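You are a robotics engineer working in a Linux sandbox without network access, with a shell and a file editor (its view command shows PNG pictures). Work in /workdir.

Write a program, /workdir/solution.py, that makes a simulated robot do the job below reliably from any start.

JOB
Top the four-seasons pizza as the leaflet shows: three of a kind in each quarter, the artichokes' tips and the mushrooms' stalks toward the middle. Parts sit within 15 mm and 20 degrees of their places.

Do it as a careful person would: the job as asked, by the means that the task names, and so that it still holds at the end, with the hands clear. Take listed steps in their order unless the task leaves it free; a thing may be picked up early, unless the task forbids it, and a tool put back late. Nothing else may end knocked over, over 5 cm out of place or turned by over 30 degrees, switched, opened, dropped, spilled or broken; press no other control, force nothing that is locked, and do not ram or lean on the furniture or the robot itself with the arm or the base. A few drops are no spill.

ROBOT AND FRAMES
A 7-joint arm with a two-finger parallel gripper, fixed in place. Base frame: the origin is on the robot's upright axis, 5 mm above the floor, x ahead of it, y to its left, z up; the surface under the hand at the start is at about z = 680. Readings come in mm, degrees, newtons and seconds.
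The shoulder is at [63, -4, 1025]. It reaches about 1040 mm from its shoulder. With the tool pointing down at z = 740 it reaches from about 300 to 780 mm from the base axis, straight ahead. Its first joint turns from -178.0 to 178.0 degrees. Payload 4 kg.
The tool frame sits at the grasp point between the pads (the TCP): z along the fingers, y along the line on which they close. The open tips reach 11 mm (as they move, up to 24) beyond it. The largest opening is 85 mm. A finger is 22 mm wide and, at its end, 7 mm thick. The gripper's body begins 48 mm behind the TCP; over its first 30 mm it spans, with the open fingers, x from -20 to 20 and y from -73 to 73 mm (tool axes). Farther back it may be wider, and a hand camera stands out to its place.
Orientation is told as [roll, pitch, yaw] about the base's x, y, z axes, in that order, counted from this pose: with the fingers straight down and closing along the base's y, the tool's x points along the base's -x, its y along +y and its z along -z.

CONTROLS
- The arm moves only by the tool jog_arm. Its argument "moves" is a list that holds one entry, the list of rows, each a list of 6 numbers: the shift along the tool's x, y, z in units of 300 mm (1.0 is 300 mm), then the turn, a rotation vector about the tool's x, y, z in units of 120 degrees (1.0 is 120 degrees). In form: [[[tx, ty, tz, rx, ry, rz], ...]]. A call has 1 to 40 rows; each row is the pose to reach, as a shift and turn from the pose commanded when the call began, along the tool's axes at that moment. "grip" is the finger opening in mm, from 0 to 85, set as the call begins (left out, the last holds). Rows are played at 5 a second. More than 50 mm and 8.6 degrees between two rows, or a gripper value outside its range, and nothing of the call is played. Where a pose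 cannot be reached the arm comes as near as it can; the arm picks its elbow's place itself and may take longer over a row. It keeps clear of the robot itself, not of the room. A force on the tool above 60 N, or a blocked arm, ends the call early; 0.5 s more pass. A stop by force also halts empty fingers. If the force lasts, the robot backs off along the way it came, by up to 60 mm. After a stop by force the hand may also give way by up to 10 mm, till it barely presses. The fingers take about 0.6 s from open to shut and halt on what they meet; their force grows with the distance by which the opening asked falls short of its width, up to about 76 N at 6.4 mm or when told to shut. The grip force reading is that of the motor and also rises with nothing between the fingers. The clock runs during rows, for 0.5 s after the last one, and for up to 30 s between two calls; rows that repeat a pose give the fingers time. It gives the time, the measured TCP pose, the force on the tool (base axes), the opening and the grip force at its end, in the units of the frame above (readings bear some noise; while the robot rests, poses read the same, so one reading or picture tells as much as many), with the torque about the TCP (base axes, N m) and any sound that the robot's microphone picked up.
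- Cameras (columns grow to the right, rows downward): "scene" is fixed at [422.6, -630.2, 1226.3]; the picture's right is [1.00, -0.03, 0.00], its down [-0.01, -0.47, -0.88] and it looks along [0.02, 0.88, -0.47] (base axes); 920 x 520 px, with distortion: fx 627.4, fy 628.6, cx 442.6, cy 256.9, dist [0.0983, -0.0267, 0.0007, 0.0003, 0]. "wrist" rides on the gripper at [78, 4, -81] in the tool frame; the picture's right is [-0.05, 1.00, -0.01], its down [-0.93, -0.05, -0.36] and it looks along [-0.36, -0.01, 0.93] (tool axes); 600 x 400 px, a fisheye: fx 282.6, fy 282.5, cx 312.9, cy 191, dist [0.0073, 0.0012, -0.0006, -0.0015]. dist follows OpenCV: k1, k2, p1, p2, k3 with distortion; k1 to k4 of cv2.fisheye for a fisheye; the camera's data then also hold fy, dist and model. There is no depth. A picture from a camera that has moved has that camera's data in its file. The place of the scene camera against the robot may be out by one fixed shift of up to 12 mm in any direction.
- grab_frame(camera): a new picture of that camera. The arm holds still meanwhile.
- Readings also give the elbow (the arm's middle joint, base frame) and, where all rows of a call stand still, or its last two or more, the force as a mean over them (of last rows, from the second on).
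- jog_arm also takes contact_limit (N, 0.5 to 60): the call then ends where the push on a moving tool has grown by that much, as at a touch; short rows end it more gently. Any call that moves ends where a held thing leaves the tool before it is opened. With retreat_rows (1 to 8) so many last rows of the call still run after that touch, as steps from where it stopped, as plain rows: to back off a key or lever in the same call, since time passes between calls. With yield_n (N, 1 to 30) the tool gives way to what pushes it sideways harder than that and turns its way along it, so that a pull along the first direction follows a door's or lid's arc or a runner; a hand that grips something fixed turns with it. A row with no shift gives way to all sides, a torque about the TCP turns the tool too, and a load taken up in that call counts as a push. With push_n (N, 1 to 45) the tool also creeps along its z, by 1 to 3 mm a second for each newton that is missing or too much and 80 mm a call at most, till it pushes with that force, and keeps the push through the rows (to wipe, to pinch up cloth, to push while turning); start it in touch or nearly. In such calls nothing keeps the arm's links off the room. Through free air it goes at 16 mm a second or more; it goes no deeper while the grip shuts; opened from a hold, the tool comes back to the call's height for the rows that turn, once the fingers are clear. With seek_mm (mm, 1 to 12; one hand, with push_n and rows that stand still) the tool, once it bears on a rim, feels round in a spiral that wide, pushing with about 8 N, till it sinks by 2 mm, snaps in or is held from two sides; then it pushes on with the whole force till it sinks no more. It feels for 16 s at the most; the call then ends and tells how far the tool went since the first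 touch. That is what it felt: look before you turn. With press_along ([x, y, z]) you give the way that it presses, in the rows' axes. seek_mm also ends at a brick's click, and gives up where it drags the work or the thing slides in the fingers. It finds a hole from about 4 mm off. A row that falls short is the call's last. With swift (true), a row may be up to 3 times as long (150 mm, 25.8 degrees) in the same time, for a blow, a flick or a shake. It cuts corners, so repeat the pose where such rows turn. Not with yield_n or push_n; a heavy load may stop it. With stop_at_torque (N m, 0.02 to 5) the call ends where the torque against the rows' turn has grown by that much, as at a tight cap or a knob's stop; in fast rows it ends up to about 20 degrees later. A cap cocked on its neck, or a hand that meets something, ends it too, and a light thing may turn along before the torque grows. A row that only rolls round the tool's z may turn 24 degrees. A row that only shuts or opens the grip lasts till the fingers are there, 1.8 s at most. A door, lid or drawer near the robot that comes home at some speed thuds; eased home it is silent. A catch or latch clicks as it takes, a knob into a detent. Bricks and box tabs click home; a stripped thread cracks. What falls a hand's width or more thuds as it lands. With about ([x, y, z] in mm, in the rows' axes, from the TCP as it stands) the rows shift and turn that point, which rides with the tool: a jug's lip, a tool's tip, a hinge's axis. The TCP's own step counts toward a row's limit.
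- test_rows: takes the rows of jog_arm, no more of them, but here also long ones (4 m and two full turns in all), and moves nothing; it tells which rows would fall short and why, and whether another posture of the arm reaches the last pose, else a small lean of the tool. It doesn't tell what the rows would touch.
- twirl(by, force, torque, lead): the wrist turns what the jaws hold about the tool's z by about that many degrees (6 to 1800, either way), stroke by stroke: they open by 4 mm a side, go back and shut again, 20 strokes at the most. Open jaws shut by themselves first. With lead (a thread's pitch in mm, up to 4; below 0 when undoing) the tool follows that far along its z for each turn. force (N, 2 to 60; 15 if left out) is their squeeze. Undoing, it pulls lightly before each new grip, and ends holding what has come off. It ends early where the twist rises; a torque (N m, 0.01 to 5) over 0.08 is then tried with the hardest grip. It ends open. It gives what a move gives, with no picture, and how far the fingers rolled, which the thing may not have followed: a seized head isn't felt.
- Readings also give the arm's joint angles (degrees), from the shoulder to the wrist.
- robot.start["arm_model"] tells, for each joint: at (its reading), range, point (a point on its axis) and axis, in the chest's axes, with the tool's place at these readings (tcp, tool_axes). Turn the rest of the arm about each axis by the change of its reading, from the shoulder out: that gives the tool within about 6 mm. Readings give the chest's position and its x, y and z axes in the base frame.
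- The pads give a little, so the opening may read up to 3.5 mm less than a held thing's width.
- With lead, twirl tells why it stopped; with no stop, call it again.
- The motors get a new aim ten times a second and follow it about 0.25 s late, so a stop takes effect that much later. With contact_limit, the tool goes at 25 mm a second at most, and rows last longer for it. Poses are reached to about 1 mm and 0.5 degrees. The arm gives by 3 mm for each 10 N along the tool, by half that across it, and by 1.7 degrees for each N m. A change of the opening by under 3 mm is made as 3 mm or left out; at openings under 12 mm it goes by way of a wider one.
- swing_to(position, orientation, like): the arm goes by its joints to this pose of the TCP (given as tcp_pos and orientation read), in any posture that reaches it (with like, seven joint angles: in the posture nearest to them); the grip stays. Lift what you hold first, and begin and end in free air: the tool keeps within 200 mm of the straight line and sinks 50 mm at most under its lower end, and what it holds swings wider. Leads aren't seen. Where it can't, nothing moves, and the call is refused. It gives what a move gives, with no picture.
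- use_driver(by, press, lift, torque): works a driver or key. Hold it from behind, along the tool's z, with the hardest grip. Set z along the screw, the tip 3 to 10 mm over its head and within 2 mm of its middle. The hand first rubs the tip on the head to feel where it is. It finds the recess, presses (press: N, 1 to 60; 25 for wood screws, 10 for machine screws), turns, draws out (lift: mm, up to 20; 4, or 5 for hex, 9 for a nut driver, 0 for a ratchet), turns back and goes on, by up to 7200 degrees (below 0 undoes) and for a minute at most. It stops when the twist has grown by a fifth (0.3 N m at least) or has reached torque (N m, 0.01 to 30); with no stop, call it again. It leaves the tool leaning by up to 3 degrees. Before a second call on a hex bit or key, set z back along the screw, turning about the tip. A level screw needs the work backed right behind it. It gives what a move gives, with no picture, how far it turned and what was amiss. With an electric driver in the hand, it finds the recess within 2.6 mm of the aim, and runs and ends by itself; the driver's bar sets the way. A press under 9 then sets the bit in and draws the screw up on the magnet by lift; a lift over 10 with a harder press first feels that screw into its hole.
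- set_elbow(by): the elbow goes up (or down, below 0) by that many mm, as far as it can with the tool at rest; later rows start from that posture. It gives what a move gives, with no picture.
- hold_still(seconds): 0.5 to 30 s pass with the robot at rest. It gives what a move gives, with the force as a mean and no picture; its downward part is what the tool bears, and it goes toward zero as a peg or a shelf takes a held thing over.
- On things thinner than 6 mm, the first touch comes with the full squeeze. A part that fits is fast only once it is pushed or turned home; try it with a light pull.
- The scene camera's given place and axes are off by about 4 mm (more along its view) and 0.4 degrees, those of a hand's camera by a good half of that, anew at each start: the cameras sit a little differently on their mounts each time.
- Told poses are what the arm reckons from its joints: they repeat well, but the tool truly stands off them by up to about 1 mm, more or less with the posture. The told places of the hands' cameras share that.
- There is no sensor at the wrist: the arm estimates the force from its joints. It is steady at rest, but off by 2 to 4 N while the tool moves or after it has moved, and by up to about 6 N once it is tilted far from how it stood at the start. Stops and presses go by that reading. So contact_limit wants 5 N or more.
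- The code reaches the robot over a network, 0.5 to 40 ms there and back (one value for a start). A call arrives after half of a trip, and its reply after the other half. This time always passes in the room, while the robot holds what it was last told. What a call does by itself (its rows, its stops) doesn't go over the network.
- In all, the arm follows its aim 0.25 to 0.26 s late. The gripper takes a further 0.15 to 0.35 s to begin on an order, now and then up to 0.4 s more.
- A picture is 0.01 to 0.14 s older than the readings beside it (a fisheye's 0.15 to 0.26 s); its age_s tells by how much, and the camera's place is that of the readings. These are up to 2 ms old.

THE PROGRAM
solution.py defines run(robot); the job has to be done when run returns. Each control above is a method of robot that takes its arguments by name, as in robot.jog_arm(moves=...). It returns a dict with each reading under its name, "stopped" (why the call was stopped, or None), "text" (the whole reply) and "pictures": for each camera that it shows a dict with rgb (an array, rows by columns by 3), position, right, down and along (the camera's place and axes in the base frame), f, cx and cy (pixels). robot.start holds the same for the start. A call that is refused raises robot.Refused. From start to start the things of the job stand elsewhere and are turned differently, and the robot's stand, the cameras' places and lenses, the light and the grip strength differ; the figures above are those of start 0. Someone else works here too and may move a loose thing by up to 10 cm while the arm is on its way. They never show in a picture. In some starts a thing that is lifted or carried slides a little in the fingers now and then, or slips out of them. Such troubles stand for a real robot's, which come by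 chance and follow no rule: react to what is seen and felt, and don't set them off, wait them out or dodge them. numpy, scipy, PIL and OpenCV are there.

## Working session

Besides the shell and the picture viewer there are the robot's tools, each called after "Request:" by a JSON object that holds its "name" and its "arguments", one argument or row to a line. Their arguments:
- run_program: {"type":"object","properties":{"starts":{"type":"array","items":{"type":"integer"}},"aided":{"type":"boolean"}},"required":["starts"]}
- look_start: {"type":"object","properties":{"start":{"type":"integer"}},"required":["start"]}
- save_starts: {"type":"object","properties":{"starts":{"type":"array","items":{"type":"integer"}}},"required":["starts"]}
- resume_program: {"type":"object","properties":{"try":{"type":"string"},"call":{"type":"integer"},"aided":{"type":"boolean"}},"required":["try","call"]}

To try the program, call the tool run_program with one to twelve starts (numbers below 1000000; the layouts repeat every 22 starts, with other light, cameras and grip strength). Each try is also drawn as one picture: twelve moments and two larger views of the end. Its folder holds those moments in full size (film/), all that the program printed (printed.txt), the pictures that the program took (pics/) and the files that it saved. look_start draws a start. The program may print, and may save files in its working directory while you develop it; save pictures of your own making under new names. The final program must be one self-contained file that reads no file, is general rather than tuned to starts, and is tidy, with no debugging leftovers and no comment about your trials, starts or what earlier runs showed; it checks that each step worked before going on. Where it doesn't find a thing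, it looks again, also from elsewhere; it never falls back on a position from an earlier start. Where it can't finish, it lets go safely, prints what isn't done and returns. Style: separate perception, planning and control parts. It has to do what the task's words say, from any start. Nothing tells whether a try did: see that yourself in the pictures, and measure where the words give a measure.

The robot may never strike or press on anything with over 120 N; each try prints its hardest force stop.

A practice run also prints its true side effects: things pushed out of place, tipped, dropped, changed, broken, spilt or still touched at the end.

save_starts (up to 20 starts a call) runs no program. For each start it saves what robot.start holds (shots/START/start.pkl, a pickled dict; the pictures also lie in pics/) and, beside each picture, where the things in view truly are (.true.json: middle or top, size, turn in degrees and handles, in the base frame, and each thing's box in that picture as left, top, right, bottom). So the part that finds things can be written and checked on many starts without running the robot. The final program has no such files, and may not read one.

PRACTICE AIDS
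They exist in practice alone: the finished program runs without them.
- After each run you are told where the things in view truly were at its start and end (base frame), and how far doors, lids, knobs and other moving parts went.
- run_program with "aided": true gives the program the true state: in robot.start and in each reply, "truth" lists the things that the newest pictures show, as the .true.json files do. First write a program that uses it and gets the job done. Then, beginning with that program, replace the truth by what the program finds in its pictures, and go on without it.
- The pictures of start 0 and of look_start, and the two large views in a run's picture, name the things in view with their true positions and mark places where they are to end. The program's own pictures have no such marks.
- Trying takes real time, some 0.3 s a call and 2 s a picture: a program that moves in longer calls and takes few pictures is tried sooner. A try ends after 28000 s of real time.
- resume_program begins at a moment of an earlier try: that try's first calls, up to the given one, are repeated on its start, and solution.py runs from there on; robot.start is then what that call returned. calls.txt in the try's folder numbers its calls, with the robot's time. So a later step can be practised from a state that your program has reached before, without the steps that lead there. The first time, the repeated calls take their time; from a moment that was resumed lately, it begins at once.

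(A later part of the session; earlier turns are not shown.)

```bash
cd /workdir && wc -l dev/src/*.py && cat dev/build.sh && cat dev/src/00_head.py dev/src/10_models.py dev/src/20_view.py
```

```text
  110 dev/src/00_head.py
  205 dev/src/10_models.py
  135 dev/src/20_view.py
   97 dev/src/30_pizza.py
   77 dev/src/35_relief.py
  156 dev/src/40_parts.py
   60 dev/src/45_leaflet.py
   96 dev/src/50_arm_model.py
  109 dev/src/55_space.py
  119 dev/src/60_transfer.py
   80 dev/src/70_arm.py
  349 dev/src/80_cook.py
 1593 total
#!/bin/bash
cd /workdir; cat dev/src/*.py > dev/sol.py; cat dev/sol.py "$@" > solution.py
"""Top a four-seasons pizza as its leaflet shows.

The hand camera finds the pizza, reads the leaflet, maps what stands on the table and
locates the toppings. Each topping is measured from close by, gripped, checked in the
fingers, set down and checked on the pizza. Lengths are in mm, angles in degrees.
"""
import contextlib
import itertools
from dataclasses import dataclass
from functools import cached_property

import cv2
import numpy as np
from scipy import ndimage
from scipy.spatial.distance import cdist
from scipy.spatial.transform import Rotation

# ----------------------------------------------------------------------------------------
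# Geometry
# ----------------------------------------------------------------------------------------

UP = np.array([0.0, 0.0, 1.0])
POINTING_DOWN = np.diag([-1.0, 1.0, -1.0])

# A thing's pose is a vector: the middle of its foot, its turn, its width and height as
# multiples of its model's, and its lean as a level rotation vector.
X, Y, Z, YAW, SIZE, TALL, LEAN_X, LEAN_Y = range(8)


def pose_vector(x=0.0, y=0.0, z=0.0, yaw=0.0, size=0.0, tall=0.0, lean=(0.0, 0.0)):
    return np.array([x, y, z, yaw, size, tall, *lean], float)


def wrap(angle, period=360.0):
    return (angle + period / 2) % period - period / 2


def unit(vector):
    return vector / (np.linalg.norm(vector, axis=-1, keepdims=True) + 1e-9)


def heading(angle):
    return np.array([np.cos(np.radians(angle)), np.sin(np.radians(angle)), 0.0])


def bearing(vector):
    return np.degrees(np.arctan2(vector[1], vector[0]))


def gap(a, b):
    """Level distance between two points or poses."""
    return float(np.hypot(a[0] - b[0], a[1] - b[1]))


def turned(yaw, lean=(0.0, 0.0)):
    """Rotation matrices: a turn about the vertical, then a lean."""
    yaw, lean = np.asarray(yaw, float), np.asarray(lean, float)
    lean = np.concatenate([lean, np.zeros_like(lean[..., :1])], -1)
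    return (Rotation.from_rotvec(lean, degrees=True)
            * Rotation.from_rotvec(yaw[..., None] * UP, degrees=True)).as_matrix()


def yaw_and_lean(matrix):
    """The inverse of turned()."""
    axis = np.cross(UP, matrix[:, 2])
    lean = unit(axis)[:2] * np.degrees(np.arctan2(np.linalg.norm(axis), matrix[2, 2]))
    return bearing(turned(0.0, lean).T @ matrix[:, 0]), lean


def to_world(pose, points):
    """Points of a model, placed at a pose."""
    scaled = np.asarray(points, float) * pose[[SIZE, SIZE, TALL]]
    return pose[:3] + scaled @ turned(pose[YAW], pose[LEAN_X:]).T


def plane_grid(middle, half, step, across=(1.0, 0.0, 0.0), along=(0.0, 1.0, 0.0)):
    """A square of points on a plane; columns run `across` and rows `along`."""
    ticks = np.arange(-round(half / step), round(half / step) + 1) * step
    return (np.asarray(middle) + ticks[None, :, None] * np.asarray(across)
            + ticks[:, None, None] * np.asarray(along)).astype(np.float32)


@dataclass
class Hand:
    """A pose of the tool: its grasp point and its axes as columns."""
    point: np.ndarray
    axes: np.ndarray

    def shifted(self, by):
        return Hand(self.point + by, self.axes)

    def to_world(self, points):
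        return self.point + np.asarray(points, float) @ self.axes.T


def carried(pose, before, after):
    """The pose of a held thing after the hand has gone from `before` to `after`."""
    change = after.axes @ before.axes.T
    moved = pose.copy()
    moved[:3] = after.point + change @ (pose[:3] - before.point)
    moved[YAW], moved[LEAN_X:] = yaw_and_lean(change @ turned(pose[YAW], pose[LEAN_X:]))
    return moved


def hand_to_bring(pose, hand, goal):
    """The hand pose that brings a thing held at `pose` to `goal`."""
    change = turned(goal[YAW], goal[LEAN_X:]) @ turned(pose[YAW], pose[LEAN_X:]).T
    return Hand(goal[:3] + change @ (hand.point - pose[:3]), change @ hand.axes)


# ----------------------------------------------------------------------------------------
# Models of the gripper, the pizza and the toppings (for a pizza 290 mm across)
# ----------------------------------------------------------------------------------------

FULLY_OPEN = 85.0
FINGER_HALF_WIDTH = 11.0
FINGER_THICKNESS = 7.0

SAUCE_RADIUS = 116.0
TIN_RADIUS = 157.5
STRIP_HALF_WIDTH = 3.7
STRIP_HEIGHT = 5.0
CRUST_HEIGHT = 11.0
CHEESE_THICKNESS = 0.5
SAUCE_OVER_TABLE = 12.0
USUAL_TALL = 0.95
SAUCE_GRID = plane_grid((0, 0, 0), 120, 1.0)
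PLACES = np.array([np.array([(32, 32, 0), (32, 80, 0), (80, 32, 0)]) @ turned(quarter).T
                   for quarter in (0, 90, 180, 270)])

# Weights on a picture's channels (brightness, red over green, green over blue).
BRIGHT = (1.0, 0.0, 0.0)
RED = (0.0, 1.0, 0.0)
GREEN = (0.0, -1.0, 0.7)
PINK = (0.0, 1.0, -0.7)


def tip_reach(opening):
    """How far the fingertips stand beyond the grasp point; they swing on 57 mm links."""
    return 11.0 + 0.93 * (np.sqrt(57.15 ** 2 - (opening / 2 - 4.9) ** 2) - 43.0)


def finger_blocks(opening):
    """Corner points, in the tool frame, of convex blocks that cover the fingers."""
    inner, tip = opening / 2, tip_reach(opening)
    sections = [(12, inner - 0.5, inner + 9, tip + 1), (13, inner - 0.5, inner + 16, tip - 12),
                (14, inner - 0.5, inner + 18, tip - 32), (21, inner - 3, inner + 38, tip - 40),
                (21, 2, 75, -70)]
    for side in (1, -1):
        for pair in zip(sections, sections[1:]):
            yield np.array([(x, side * y, z) for half, near, far, z in pair
                            for x in (-half, half) for y in np.linspace(near, far, 3)])


def finger_points(opening):
    """Points, in the tool frame, that fill the ends of both fingers; the tips come first."""
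    return np.array([(x, side * (opening / 2 + y), tip_reach(opening) - back)
                     for back in (0, 4, 8, 13, 19, 27, 36) for side in (1, -1)
                     for x in np.linspace(-FINGER_HALF_WIDTH, FINGER_HALF_WIDTH, 7)
                     for y in np.linspace(0, FINGER_THICKNESS * (1 if back < 12 else 2), 3)])


def arc(radius_x, radius_y, start=0.0, end=360.0, x=0.0, count=40):
    angles = np.radians(np.linspace(start, end, count))
    return np.c_[x + radius_x * np.cos(angles), radius_y * np.sin(angles)]


def at_height(points, z):
    points = np.asarray(points, float)
    return np.c_[points, np.full(len(points), z)]


def on_page(points):
    """Points as seen from above, drawn on an upright page."""
    return points[..., :2] @ np.array([(1.0, 0.0, 0.0), (0.0, 0.0, 1.0)])


def mirrored(points):
    """Points with y >= 0, followed by their mirror images in reverse order."""
    points = np.asarray(points, float)
    return np.r_[points, points[::-1] * (1, -1)]


def edge(line, z, spacing=2.0, foot=False):
    """Rows of (point, direction, foot) along an anticlockwise line at one height.

    A foot edge shows only where the wall above it faces the camera.
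    """
    line = at_height(line, z)
    run = np.r_[0, np.cumsum(np.linalg.norm(np.diff(line, axis=0), axis=1))]
    stops = np.linspace(0, run[-1], max(2, round(run[-1] / spacing) + 1))
    points = np.stack([np.interp(stops, run, column) for column in line.T], 1)
    return np.c_[(points[1:] + points[:-1]) / 2, unit(np.diff(points, axis=0)),
                 np.full(len(points) - 1, float(foot))]


@dataclass
class Shape:
    """How a thing looks: its edges, and contrasts given as (channel, high, low points)."""
    edges: np.ndarray
    contrasts: list
    radii: tuple = None     # An ellipsoid's; its points then lie in the plane of its outline.


@dataclass(eq=False)
class Kind:
    """A kind of topping. Its model's x axis is to point at the middle of the pizza."""
    name: str
    shapes: list            # How it looks from close by and, where that differs, from afar.
    outline: np.ndarray
    height: float
    period: float           # The turn after which it looks the same.
    grips: list             # Closing directions from its x axis, each with a cost.
    tip_heights: tuple      # The best and the greatest height of the fingertips over its foot.
    squeeze: float          # By how much the fingers close beyond its width.

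    @cached_property
    def footprint(self):
        return edge(self.outline, 0, 1.0)[:, :3]

    @cached_property
    def body(self):
        """Points that fill it."""
        return np.vstack([edge(self.outline * share, self.height * level, 3.0)[:, :3]
                          for share in (1, 0.7, 0.35) for level in (0.3, 0.65, 1)])


def artichoke():
    outline = mirrored([(22.5, 0), (8, 12.3), (-8.5, 14.3), (-19, 7.5), (-22.5, 1.5)])
    heart = arc(10, 6, x=-12)
    edges = np.r_[edge(outline, 7.5), edge(outline, 0, foot=True), edge(heart, 12.5, 4.0)]
    leaves = edge(outline * 0.88, 7.5, 4.0)[:, :3]
    around = edge(outline * (1.25, 1.4), 4, 5.0)[:, :3]
    pale = at_height(np.r_[arc(7, 3.5, x=-11, count=12), arc(3, 1, x=-11, count=5)], 12.5)
    shape = Shape(edges, [(GREEN, leaves, around), (BRIGHT, pale, leaves[leaves[:, 0] > -12])])
    return Kind("artichoke", [shape], outline, 13.0, 360.0,
                [(90, 0), (48, 9), (132, 9), (0, 14)], (2.2, 4.7), 2.0)


def mushroom():
    cap = arc(19.1, 19.6, 90, 270, x=1.2)
    outline = np.r_[cap, [(1.2, -6.2), (17.9, -6.9), (17.9, 6.9), (1.2, 6.2), (1.2, 19.6)]]
    gill = np.array([(1.5, 14.3), (-4.2, 14.3), (-4.2, 7.4), (1.5, 7.4)])
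    edges = np.r_[edge(outline, 12), edge(outline, 0, 3.0, foot=True),
                  edge(gill, 12), edge(gill * (1, -1), 12)]
    flesh = mirrored([(x, 3) for x in range(-13, 16, 4)] + [(-8, 8), (-8, 11.5), (-11, 7)])
    gills = mirrored([(x, y) for x in (-2.6, -1.2, 0.2) for y in (9.2, 10.8, 12.4)])
    skin = arc(18.3, 18.8, 95, 265, x=1.2, count=10)
    shape = Shape(edges, [(BRIGHT, at_height(flesh, 12), at_height(np.r_[gills, skin], 12))])
    return Kind("mushroom", [shape], outline, 12.0, 360.0,
                [(90, 0), (0, 1), (52, 4), (128, 4)], (4.0, 7.0), 4.0)


def ham():
    def spiral(radius, turns):
        """A line along the rolled slice, and the heights of its wavy top."""
        along = np.linspace(turns, 0, round(32 * turns))
        circle = np.c_[-np.cos(2 * np.pi * along), np.sin(2 * np.pi * along)]
        return (radius - 4.1 * along)[:, None] * circle, 15.3 + 1.2 * np.sin(33 * along - 1)

    rim, groove, band = spiral(18.8, 1), spiral(15.4, 2.5), spiral(17.45, 3.5)
    tail = [(-18.8, -0.5), (-15.2, -0.5)]
    outside = np.r_[edge(*rim), edge(rim[0], 0, 3.0, foot=True)]
    edges = np.r_[outside, edge(*groove, 4.0), edge(tail, 14.3, 1.0)]
    hole = at_height(arc(1.2, 1.2, count=12) + (0.3, -1), 15.3)
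    close = Shape(edges, [(BRIGHT, at_height(*band), np.r_[at_height(*groove), hole])])
    body = at_height(np.r_[arc(12, 12, count=16), arc(7, 7, count=12)], 15.3)
    far = Shape(outside, [(PINK, body, at_height(arc(23, 23), 8)), (BRIGHT, body, hole)])
    return Kind("ham rose", [close, far], arc(16.8, 16.8, x=-0.6) + (0, 1.0), 17.0, 360.0,
                [(angle, 0) for angle in range(0, 180, 15)], (5.5, 11.0), 3.2)


def olive():
    shape = Shape(edge(arc(1, 1), 0, 0.14),
                  [(BRIGHT, at_height(arc(1.25, 1.25), 0), at_height(arc(0.8, 0.8), 0))],
                  (14.0, 10.0, 10.0))
    return Kind("olive", [shape], arc(14, 10), 20.0, 180.0, [(90, 0), (0, 10)], (4.5, 7.5), 2.0)


def pizza_shapes():
    """The pizza in its tin, and as the leaflet draws it."""
    cross = [np.array([(12, y), (108, y)]) @ turned(angle)[:2, :2]
             for angle in (0, 90, 180, 270) for y in (0, STRIP_HALF_WIDTH, -STRIP_HALF_WIDTH)]
    sides = [edge(line, 2, 5.0) for index, line in enumerate(cross) if index % 3]
    edges = np.vstack([edge(arc(SAUCE_RADIUS, SAUCE_RADIUS, count=90), 1, 8.0), *sides])
    strips = np.vstack([edge(line, 4, 8.0)[:, :3] for line in cross[::3]])
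    sauce = np.vstack([arc(radius, radius, 22.5, 337.5, count=8) for radius in range(30, 111, 16)])
    crust, tin = at_height(arc(128, 128), 9), at_height(arc(152, 152), 2)
    real = Shape(np.r_[edges, edge(arc(TIN_RADIUS, TIN_RADIUS, count=90), 2, 12.0)],
                 [(RED, at_height(sauce, 0), np.r_[strips, crust]), (BRIGHT, crust, tin)])
    margin = np.vstack([arc(106, 106, angle + 9, angle + 81, count=12) for angle in range(0, 360, 90)])
    drawn = Shape(np.c_[on_page(edges[:, :3]), on_page(edges[:, 3:6]), edges[:, 6]],
                  [(RED, on_page(margin), on_page(np.r_[strips, crust]))])
    return real, drawn


def pads_shape():
    """The edges of the open finger pads, about the grasp point of a hand pointing down."""
    near, far, inner, seam, outer, tip, back = -10.3, 8.8, 41.8, 44.6, 49.6, -7.6, 27.2
    lines = np.array([((near, outer, back), (near, outer, tip)),
                      ((near, seam, back), (near, seam, tip)),
                      ((near, inner, tip), (near, outer, tip)),
                      ((near, seam, back), (near, outer, back)),
                      ((near, inner, tip), (far, inner, tip)),
                      ((far, inner, tip), (far, inner, back))])
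    return Shape(np.array([np.r_[a + share * (b - a), unit(b - a), 0]
                           for a, b in np.r_[lines, lines * (1, -1, 1)]
                           for share in np.linspace(0.15, 0.85, 8)]), [])


ARTICHOKE, MUSHROOM, HAM, OLIVE = KINDS = artichoke(), mushroom(), ham(), olive()
PIZZA, DRAWN_PIZZA = pizza_shapes()
PADS = pads_shape()


# ----------------------------------------------------------------------------------------
# Perception
# ----------------------------------------------------------------------------------------

LIKELY = 0.45       # The least score at which something is worth a closer look.
SURE = 0.55         # The least score at which a close picture counts as showing it.


def edge_field(channels, blur=0.8, faint=0.035):
    """Edge directions as doubled angles (cos, sin), weighted by a saturating strength."""
    smooth = cv2.GaussianBlur(channels, (0, 0), blur)
    dx = cv2.Scharr(smooth, cv2.CV_32F, 1, 0, scale=1 / 32)
    dy = cv2.Scharr(smooth, cv2.CV_32F, 0, 1, scale=1 / 32)
    weights = np.array([1.0, 2.0, 1.0], np.float32)
    xx, yy, xy = (dx * dx) @ weights, (dy * dy) @ weights, (dx * dy) @ weights
    strength = np.sqrt(xx + yy) + 1e-6
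    return np.dstack([xx - yy, 2 * xy]) / (strength * (strength + faint))[..., None]


class View:
    """A picture of the hand camera, with where it was taken from."""

    def __init__(self, picture, hand, opening, mount_error=(0.0, 0.0, 0.0)):
        self.rgb = np.ascontiguousarray(picture["rgb"], np.uint8)
        self.hand, self.opening = hand, opening
        self.position = np.asarray(picture["position"], float) + hand.axes @ mount_error
        self.axes = np.array([picture[name] for name in ("right", "down", "along")], float).T
        self.focal = np.array([picture["f"], picture.get("fy", picture["f"])], np.float32)
        self.centre = np.array([picture["cx"], picture["cy"]], np.float32)
        self.lens = [float(k) for k in picture["dist"][:4]]

    def project(self, points):
        """Pixel positions of points of the base frame, through the fisheye lens."""
        local = (points - self.position).astype(np.float32) @ self.axes.astype(np.float32)
        aside = np.sqrt(local[..., 0] ** 2 + local[..., 1] ** 2) + 1e-6
        angle = np.arctan2(aside, local[..., 2])
        square, (k1, k2, k3, k4) = np.minimum(angle * angle, 2.0), self.lens
        bent = angle * (1 + square * (k1 + square * (k2 + square * (k3 + square * k4))))
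        return local[..., :2] * (bent / aside)[..., None] * self.focal + self.centre

    @cached_property
    def clear(self):
        """1 where the picture shows the room, 0 on the fingers and outside the lens."""
        rows, columns = np.indices(self.rgb.shape[:2])
        radius = np.hypot(columns - self.centre[0], rows - self.centre[1])
        lit = cv2.blur(self.rgb.max(axis=2), (5, 5)) > 20
        mask = (radius < radius[lit].max(initial=0) - 8).astype(np.uint8)
        for block in finger_blocks(self.opening):
            corners = np.round(self.project(self.hand.to_world(block))).astype(np.int32)
            cv2.fillConvexPoly(mask, cv2.convexHull(corners), 0)
        return cv2.erode(mask, np.ones((3, 3)), borderValue=0).astype(np.float32)

    @cached_property
    def channels(self):
        """Logarithms of brightness, red over green and green over blue."""
        red, green, blue = cv2.split(np.log(self.rgb.astype(np.float32) + 12))
        tint = cv2.GaussianBlur(np.dstack([red - green, green - blue]), (0, 0), 0.7)
        return np.dstack([(red + green + blue) / 3, tint])

    @cached_property
    def edges(self):
        return edge_field(self.channels)

    def sample(self, points, *layers):
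        """The given layers of this picture at a 2-D array of points."""
        pixels = self.project(points)
        return [cv2.remap(layer, pixels, None, cv2.INTER_LINEAR) for layer in layers]

    def steepness(self, points):
        """The cosine of the angle between the vertical and the sight line to points."""
        return unit(self.position - points)[..., 2]

    def shows(self, point, margin):
        return self.sample(plane_grid(point, margin, margin), self.clear)[0].min() > 0.5


def match(view, shape, poses, mask=None):
    """How well a shape at each of several poses fits a picture: (edges, contrasts...)."""
    frames = turned(poses[:, YAW], poses[:, LEAN_X:]) * poses[:, None, [SIZE, SIZE, TALL]]
    origins = poses[:, :3]
    if shape.radii:
        frames = frames * shape.radii
        origins = origins + frames[:, :, 2]
        sight = unit(np.linalg.solve(frames, (view.position - origins)[..., None])[..., 0])
        aside = unit(np.cross(sight, (1.0, 0.0, 0.0)))
        frames = frames @ np.stack([aside, np.cross(sight, aside), sight], -1)
    frames, origins = frames.transpose(0, 2, 1), origins[:, None]

    points, runs = origins + shape.edges[:, :3] @ frames, shape.edges[:, 3:6] @ frames
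    field, seen = view.sample(points, view.edges, view.clear if mask is None else mask)
    feet = shape.edges[:, 6] > 0
    walls = unit(np.cross(runs[:, feet], frames[:, None, 2]))
    weight = np.ones_like(seen)
    weight[:, feet] = np.clip(6 * (walls * unit(view.position - points[:, feet])).sum(-1), 0, 1)
    u, v = np.moveaxis(unit(view.project(points + 0.5 * unit(runs)) - view.project(points)), -1, 0)
    agreement = field[..., 0] * (v * v - u * u) - field[..., 1] * 2 * u * v
    counted = np.maximum((weight * seen).sum(1), 0.5 * weight.sum(1))
    terms = [(agreement * weight * seen).sum(1) / counted]

    for channel, high, low in shape.contrasts:
        values, seen = view.sample(origins + np.r_[high, low] @ frames, view.channels, view.clear)
        values, share = values @ channel, seen / (seen.sum(1, keepdims=True) + 1e-6)
        wanted = np.r_[np.ones(len(high)), -np.ones(len(low))]
        wanted = wanted - (share * wanted).sum(1, keepdims=True)
        values = values - (share * values).sum(1, keepdims=True)
        spread = np.sqrt((share * values ** 2).sum(1) + 0.04 ** 2)
        terms.append((share * values * wanted).sum(1) / spread * np.minimum(1, 2.5 * seen.mean(1)))
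    return np.stack(terms, 1)


def score(views, shape, poses):
    """The fit of a shape at each pose over several pictures, from about 0 up to 1."""
    terms = np.mean([match(view, shape, poses) for view in views], axis=0)
    return (terms[:, 0] + terms[:, 1:].mean(1)) / 2


def climb(rate, start, spread, rounds=9, count=90):
    """The best vector near `start` by a narrowing random search, with its rating."""
    random = np.random.default_rng(0)
    steps = np.diag(spread)[np.asarray(spread) > 0] if np.ndim(spread) == 1 else np.array(spread)
    middle = best = np.zeros(len(steps))
    cover = np.eye(len(steps))
    for _ in range(rounds):
        trials = np.vstack([best, middle, random.multivariate_normal(middle, cover, count)])
        ratings = rate(start + trials @ steps)
        leaders = trials[np.argsort(-ratings)[:count // 7]]
        best, middle = leaders[0], leaders.mean(0)
        cover = 0.25 * cover + 0.9 * np.atleast_2d(np.cov(leaders.T))
    return start + best @ steps, float(ratings.max())


def fit(views, shape, pose, spread, **effort):
    return climb(lambda poses: score(views, shape, poses), pose, spread, **effort)
```

```bash
cd /workdir && cat dev/src/30_pizza.py dev/src/35_relief.py dev/src/40_parts.py
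```

```text
def mount_error(views):
    """How far the camera sits from its told place (tool axes), judged by the open fingers."""
    def rate(errors):
        total = 0
        for view in views:
            yaw, lean = yaw_and_lean(view.hand.axes @ POINTING_DOWN)
            poses = np.tile(pose_vector(*view.hand.point, yaw, 1, 1, lean), (len(errors), 1))
            poses[:, :3] -= errors @ view.hand.axes.T
            total = total + match(view, PADS, poses, np.ones(view.rgb.shape[:2], np.float32))[:, 0]
        return total

    errors = np.array(list(itertools.product(range(-6, 7), range(-6, 7), range(-9, 10))), float)
    return climb(rate, errors[rate(errors).argmax()], np.full(3, 0.6))[0]


def spot_pizza(view):
    """The pizza's pose in one picture, taking its size as usual, and the fit's score."""
    step, depth = 4.0, 400.0
    grid = plane_grid(view.position - depth * UP, 700, step)
    channels, seen = view.sample(grid, view.channels, view.clear)
    guesses = []
    for size in np.geomspace(0.6, 1.7, 22):
        radius = np.linalg.norm(plane_grid((0, 0, 0), 165 * size, step), axis=-1) / size

        def mean(channel, inner, outer):
            ring = ((radius >= inner) & (radius < outer)).astype(np.float32)
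            share = cv2.filter2D(seen, -1, ring / ring.sum())
            total = cv2.filter2D(channels[..., channel] * seen, -1, ring / ring.sum())
            return np.where(share > 0.4, total / np.maximum(share, 0.4), np.nan)

        redder = np.clip(mean(1, 0, 112) - mean(1, 120, 138), 0, None)
        brighter = np.clip(mean(0, 120, 138) - mean(0, 147, 158), 0, None)
        rating = np.nan_to_num(redder * brighter)
        guesses.append((rating.max(), size, grid.reshape(-1, 3)[rating.argmax()]))
    _, size, point = max(guesses, key=lambda guess: guess[0])
    pose = pose_vector(*(view.position + (point - view.position) / size), 0, 1, USUAL_TALL)
    fits = [fit([view], PIZZA, pose + pose_vector(yaw=yaw), pose_vector(5, 5, 8, 8), rounds=7)
            for yaw in range(0, 90, 18)]
    return max(fits, key=lambda found: found[1])


def nearest_to_rays(origins, points):
    """The point nearest to the sight lines from origins through points."""
    across = [np.eye(3) - np.outer(ray, ray) for ray in unit(np.subtract(points, origins))]
    return np.linalg.solve(sum(across), sum(a @ origin for a, origin in zip(across, origins)))


def detail(image, seen, coarse=5.0):
    """An image without its slow changes, and zero where it isn't seen."""
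    slow = cv2.GaussianBlur(image * seen, (0, 0), coarse)
    return (image - slow / (cv2.GaussianBlur(seen, (0, 0), coarse) + 1e-6)) * seen


def likeness(a, b):
    return float((a * b).sum() / (np.sqrt((a * a).sum() * (b * b).sum()) + 1e-9))


def cheese_pattern(view, pose, grid=SAUCE_GRID, bare=True):
    """The fine pattern on the sauce of a real or drawn pizza, in the pizza's own frame."""
    channels, seen = view.sample(to_world(pose, grid), view.channels, view.clear)
    on_sauce = ((np.linalg.norm(SAUCE_GRID, axis=-1) < SAUCE_RADIUS - 11) & bare
                & (np.abs(SAUCE_GRID[..., :2]).min(-1) > STRIP_HALF_WIDTH + 6) & (seen > 0.99))
    return detail(channels[..., 0] - channels[..., 1], on_sauce.astype(np.float32))


def measure_pizza(views):
    """The pizza's pose from pictures taken side by side; its z is that of the sauce."""
    spots = [spot_pizza(view)[0] for view in views]
    pose = spots[0].copy()
    pose[:3] = nearest_to_rays([view.position for view in views], [spot[:3] for spot in spots])
    pose[SIZE] = (views[0].position[Z] - pose[Z]) / (views[0].position[Z] - spots[0][Z])
    pose, _ = fit(views, PIZZA, pose, pose_vector(2, 2, 3, 1, 0.015), rounds=12)

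    def agreement(z):
        patterns = [cheese_pattern(view, np.r_[pose[:Z], z, pose[YAW:]]) for view in views]
        return sum(likeness(a, b) for a, b in itertools.combinations(patterns, 2))

    pose[Z] = max(pose[Z] + np.arange(-6, 6, 0.25), key=agreement) - CHEESE_THICKNESS
    return fit(views, PIZZA, pose, pose_vector(1, 1, 0, 0.5, 0.01))


def quarter_turn(views, pizza, pattern):
    """The pizza's pose, of the four that look alike, in which its cheese fits a pattern.

    Also gives by how much that pose fits better than the next.
    """
    poses = [pizza + pose_vector(yaw=yaw) for yaw in (0, 90, 180, 270)]
    fits = [likeness(sum(cheese_pattern(view, pose) for view in views), pattern) for pose in poses]
    return poses[np.argmax(fits)], float(np.diff(np.sort(fits))[-1])


def pizza_in_place(view, pizza):
    pose, _ = fit([view], PIZZA, pizza, pose_vector(1, 1, 0, 0.5), rounds=5, count=50)
    return (match(view, PIZZA, pose[None])[0, 0] > 0.35 and gap(pose, pizza) < 4
            and abs(pose[YAW] - pizza[YAW]) < 2.5)


class DepthMap:
    """Depths under the first of two pictures that were taken side by side."""
    FOCAL, HALF, DISPARITIES = 200.0, 320, 112

    def __init__(self, first, second):
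        self.origin = first.position
        self.base = np.linalg.norm(second.position - first.position)
        across = unit(second.position - first.position)
        along = unit(np.cross(across, UP))
        self.axes = np.array([across, along, np.cross(across, along)])
        self.rays = plane_grid(self.axes[2] * self.FOCAL, self.HALF, 1.0, across, along)
        (left, seen), (right, also_seen) = (view.sample(view.position + self.rays, view.rgb,
                                                        view.clear) for view in (first, second))
        matcher = cv2.StereoSGBM_create(0, self.DISPARITIES, 5, P1=300, P2=2400, disp12MaxDiff=1,
                                        preFilterCap=31, uniquenessRatio=12, speckleWindowSize=80,
                                        speckleRange=1, mode=cv2.STEREO_SGBM_MODE_HH)
        border = ((0, 0), (self.DISPARITIES, 0), (0, 0))
        shift = matcher.compute(np.pad(left, border), np.pad(right, border))
        shift = shift[:, self.DISPARITIES:] / 16.0
        rows, columns = np.indices(shift.shape)
        partner = np.clip(columns - shift, 0, 2 * self.HALF).astype(int)
        both = ndimage.binary_erosion(seen > 0.99, iterations=3)
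        both &= ndimage.binary_erosion(also_seen > 0.99, iterations=3)[rows, partner]
        self.shift = np.where(both & (shift > 2), shift, np.nan)

    def points(self):
        points = self.origin + self.rays[::2, ::2] * (self.base / self.shift[::2, ::2, None])
        return points[np.isfinite(points[..., 2])]

    def verdict(self, points):
        """Per point: 1 if a surface is seen there, -1 if something behind it, else 0."""
        local = (points - self.origin) @ self.axes.T
        scale = self.FOCAL / np.maximum(local[:, 2], 1)
        column, row = np.round(local[:, :2].T * scale + self.HALF).astype(int)
        inside = (np.minimum(column, row) >= 0) & (np.maximum(column, row) <= 2 * self.HALF)
        ratio = np.where(inside, self.shift[row * inside, column * inside], np.nan)
        ratio = ratio / (self.base * scale)
        return (np.abs(ratio - 1) < 0.04).astype(int) - (ratio < 0.93)


class Relief:
    """The height of what stands on the table, and the free room around it."""
    CELL, HALF, LOWEST, TALL, HIGHEST = 10.0, 850.0, 36.0, 92.0, 340.0

    def __init__(self, pairs, middle, table):
        self.table = table
        self.corner = np.r_[middle[:2] - self.HALF, table]
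        maps = [DepthMap(*pair) for pair in pairs]
        points = np.vstack([depths.points() for depths in maps])
        points = points[(points[:, 2] > table + self.LOWEST) & (points[:, 2] < table + self.HIGHEST)
                        & (np.abs(points[:, :2] - middle[:2]).max(1) < self.HALF)]
        verdicts = np.array([depths.verdict(points) for depths in maps], np.int8)
        agreeing, denying = (verdicts > 0).sum(0), (verdicts < 0).sum(0)
        self.points = points[(agreeing >= 2) & (agreeing > denying)]
        self.heights = np.zeros((round(2 * self.HALF / self.CELL) + 1,) * 2)
        cells = tuple(np.round((self.points - self.corner)[:, :2].T / self.CELL).astype(int))
        np.maximum.at(self.heights, cells, self.points[:, 2] - table)
        counts = np.zeros_like(self.heights)
        np.add.at(counts, cells, 1)
        self.heights[ndimage.uniform_filter(counts, 3) < 1.5] = 0
        # Reflections in steel pass for low things, so only what rises higher is kept.
        things, count = ndimage.label(self.heights > 0, np.ones((3, 3)))
        tall_cells = np.bincount(things[self.heights > self.TALL], minlength=count + 1)
        self.heights[tall_cells[things] < 6] = 0
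        self.heights[ndimage.distance_transform_edt(self.heights <= self.TALL, self.CELL) > 55] = 0
        levels = np.arange(0, self.HIGHEST + 150, self.CELL)
        solid = (self.heights[..., None] > 0) & (levels < self.heights[..., None] + self.CELL / 2)
        solid[0, 0, 0] = True
        self.room = ndimage.distance_transform_edt(~solid, self.CELL).astype(np.float32)

    def room_at(self, points):
        """The distance from points to the nearest tall thing."""
        cells = (np.reshape(points, (-1, 3)) - self.corner).T / self.CELL
        room = ndimage.map_coordinates(self.room, cells, order=1, mode="nearest")
        return room.reshape(np.shape(points)[:-1])


@dataclass(eq=False)
class Part:
    """A topping as it was last seen, and how well its model fitted."""
    kind: Kind
    pose: np.ndarray
    score: float


class Mosaic:
    """Pictures merged into one that is seen from straight above."""

    def __init__(self, views, middle, half, step):
        self.grid, self.step = plane_grid(middle, half, step), step
        total, weights = 0.0, 0.0
        for view in views:
            channels, seen = view.sample(self.grid, view.channels, view.clear)
            steepness = cv2.resize(view.steepness(self.grid[::8, ::8]), seen.shape)
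            weight = ((seen > 0.99) * (steepness > 0.5) * steepness ** 60).astype(np.float32)
            total, weights = total + channels * weight[..., None], weights + weight
        self.seen = weights > 0
        nearest = ndimage.distance_transform_edt(~self.seen, return_distances=False,
                                                 return_indices=True)
        self.channels = (total / (weights[..., None] + 1e-30))[tuple(nearest)]
        self.edges = cv2.split(edge_field(self.channels) * self.seen[..., None])

    def _summed(self, image, offsets, weights):
        """At each cell, the weighted sum of an image at level offsets from it."""
        cells = np.round(offsets[:, :2] / self.step).astype(int)
        half = np.abs(cells).max()
        kernel = np.zeros((2 * half + 1,) * 2, np.float32)
        np.add.at(kernel, (cells[:, 1] + half, cells[:, 0] + half), weights)
        return cv2.filter2D(image, -1, kernel)

    def scores(self, shape, yaw, size):
        """What score() gives for a shape of this turn and size, at every cell."""
        frame = (turned(yaw) * size * (shape.radii or 1)).T
        tops = shape.edges[shape.edges[:, 6] == 0]
        points, (u, v, _) = tops[:, :3] @ frame, unit(tops[:, 3:6] @ frame).T
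        total = (self._summed(self.edges[0], points, (v * v - u * u) / len(tops))
                 - self._summed(self.edges[1], points, 2 * u * v / len(tops)))
        for channel, high, low in shape.contrasts:
            values, points = self.channels @ np.float32(channel), np.r_[high, low] @ frame
            wanted, share = np.r_[np.ones(len(high)), -np.ones(len(low))], 1 / len(points)
            spread = np.sqrt(self._summed(values ** 2, points, share)
                             - self._summed(values, points, share) ** 2 + 0.04 ** 2)
            agreement = self._summed(values, points, (wanted - wanted.mean()) * share) / spread
            total += agreement / len(shape.contrasts)
        return total / 2 * self.seen

    def guesses(self, shape, period, like, allowed, count=7):
        """The likeliest poses of a shape; size, height and level are those of pose `like`."""
        best, turn = np.zeros((2, *self.seen.shape), np.float32)
        for yaw in np.arange(0, period, 15):
            scores = self.scores(shape, yaw, like[SIZE]) * allowed
            turn[scores > best] = yaw
            best = np.maximum(best, scores)
        peaks = (best == ndimage.maximum_filter(best, round(30 / self.step))) & (best > 0.12)
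        order = np.argsort(-best[peaks])[:count]
        return [pose_vector(x, y, like[Z], yaw, like[SIZE], like[TALL])
                for (x, y, _), yaw in zip(self.grid[peaks][order], turn[peaks][order])]


def find_parts(views, kinds, like, half, relief):
    """What looks like toppings within `half` of pose `like`, the likeliest first."""
    step = (views[0].position[Z] - like[Z]) / 320
    mosaic = Mosaic(views, like[:3] + 12 * UP, half, step)
    allowed = relief.room_at(mosaic.grid) > 12
    found = []
    for kind, shape in ((kind, shape) for kind in kinds for shape in kind.shapes):
        for guess in mosaic.guesses(shape, kind.period, like, allowed):
            seeing = [view for view in views if view.shows(guess[:3], 20)]
            seeing.sort(key=lambda view: -view.steepness(guess[:3]))
            if len(seeing) >= 2:
                found.append(Part(kind, *fit(seeing[:4], shape, guess, pose_vector(1.5, 1.5, 5, 8),
                                             rounds=7)))
    found = sorted((part for part in found if part.score > LIKELY), key=lambda part: -part.score)
    return [part for index, part in enumerate(found)
            if all(gap(part.pose, better.pose) > 14 for better in found[:index])]


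def track(view, part, shift, turn):
    """A part in one picture, at its known level and within a shift and turn of its pose."""
    turns = np.arange(-min(turn, part.kind.period / 2), min(turn + 1, part.kind.period / 2), 15)
    shape, poses = part.kind.shapes[0], np.tile(part.pose, ((2 * round(shift / 1.5) + 1) ** 2, 1))
    poses[:, :3] = plane_grid(part.pose[:3], shift, 1.5).reshape(-1, 3)
    leaders = []
    for trials in (poses + pose_vector(yaw=yaw) for yaw in turns):
        ratings = score([view], shape, trials)
        leaders.append((trials[ratings.argmax()], ratings.max()))
    leaders.sort(key=lambda found: -found[1])
    fits = [fit([view], shape, pose, pose_vector(0.7, 0.7, 0, 8), rounds=6, count=60)
            for pose, _ in leaders[:3]]
    return Part(part.kind, *max(fits, key=lambda found: found[1]))


def refine(views, part):
    """A part's pose and size from several pictures; it leans only if that fits much better."""
    shape = part.kind.shapes[0]
    level = Part(part.kind, *fit(views, shape, part.pose, [
        pose_vector(x=0.5), pose_vector(y=0.5), pose_vector(z=1), pose_vector(yaw=4),
        pose_vector(size=0.015), pose_vector(z=-0.04 * part.kind.height, tall=0.05)]))
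    if shape.radii:
        return level
    rise = np.radians(10) * part.kind.height * 0.8
    leaning = Part(part.kind, *fit(views, shape, level.pose, [
        pose_vector(x=0.7), pose_vector(y=0.7), pose_vector(z=1.5), pose_vector(yaw=4),
        pose_vector(y=rise, lean=(10, 0)), pose_vector(x=-rise, lean=(0, 10))], rounds=12))
    better = leaning.score > level.score + 0.05 and np.hypot(*leaning.pose[LEAN_X:]) > 8
    return leaning if better else level


def measure_part(views, part):
    """A part near where it was last seen, from close pictures taken side by side."""
    upright = Part(part.kind, np.r_[part.pose[:LEAN_X], 0, 0], 0.0)
    spots = [track(view, upright, 12, 180) for view in views]
    top = 0.7 * part.kind.height * UP
    pose = max(spots, key=lambda spot: spot.score).pose.copy()
    pose[:3] = nearest_to_rays([view.position for view in views],
                               [spot.pose[:3] + top for spot in spots]) - top
    return refine(views, Part(part.kind, pose, 0.0))


def pose_in_hand(view, part):
    """A held part in one picture; it has slid down or tipped only if that fits much better."""
    level = track(view, part, 7.5, 15)
    across, closing, _ = view.hand.axes.T
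    slid = Part(part.kind, *fit([view], part.kind.shapes[0], level.pose, [
        pose_vector(*across), pose_vector(*closing / 2), pose_vector(yaw=3),
        pose_vector(*4 * unit(level.pose[:3] - view.position)), pose_vector(lean=8 * closing[:2])],
        rounds=12))
    return slid if slid.score > level.score + 0.05 else level


class Clutter:
    """Sharp edges around a part: they mark rims and things that a finger could meet."""
    HALF = 60

    def __init__(self, views, part):
        self.middle = part.pose[:3] + 8 * UP
        grid = plane_grid(self.middle, self.HALF, 1.0)
        own = to_world(part.pose, np.r_[part.kind.footprint, part.kind.body])
        total, count = 0.0, 1e-3
        for view in views:
            mask = view.clear.copy()
            cv2.fillConvexPoly(mask, cv2.convexHull(view.project(own).round().astype(np.int32)), 0)
            channels, seen = view.sample(grid, view.channels, mask)
            seen = ndimage.binary_erosion(seen > 0.99, iterations=2)
            total += np.linalg.norm(edge_field(channels), axis=-1) * seen
            count += seen
        self.density = cv2.GaussianBlur(np.clip((total / count - 0.4) / 0.25, 0, 1), (0, 0), 1.5)

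    def at(self, points):
        cells = (points - self.middle)[:, 1::-1].T + self.HALF
        return ndimage.map_coordinates(self.density, cells, order=1)
```

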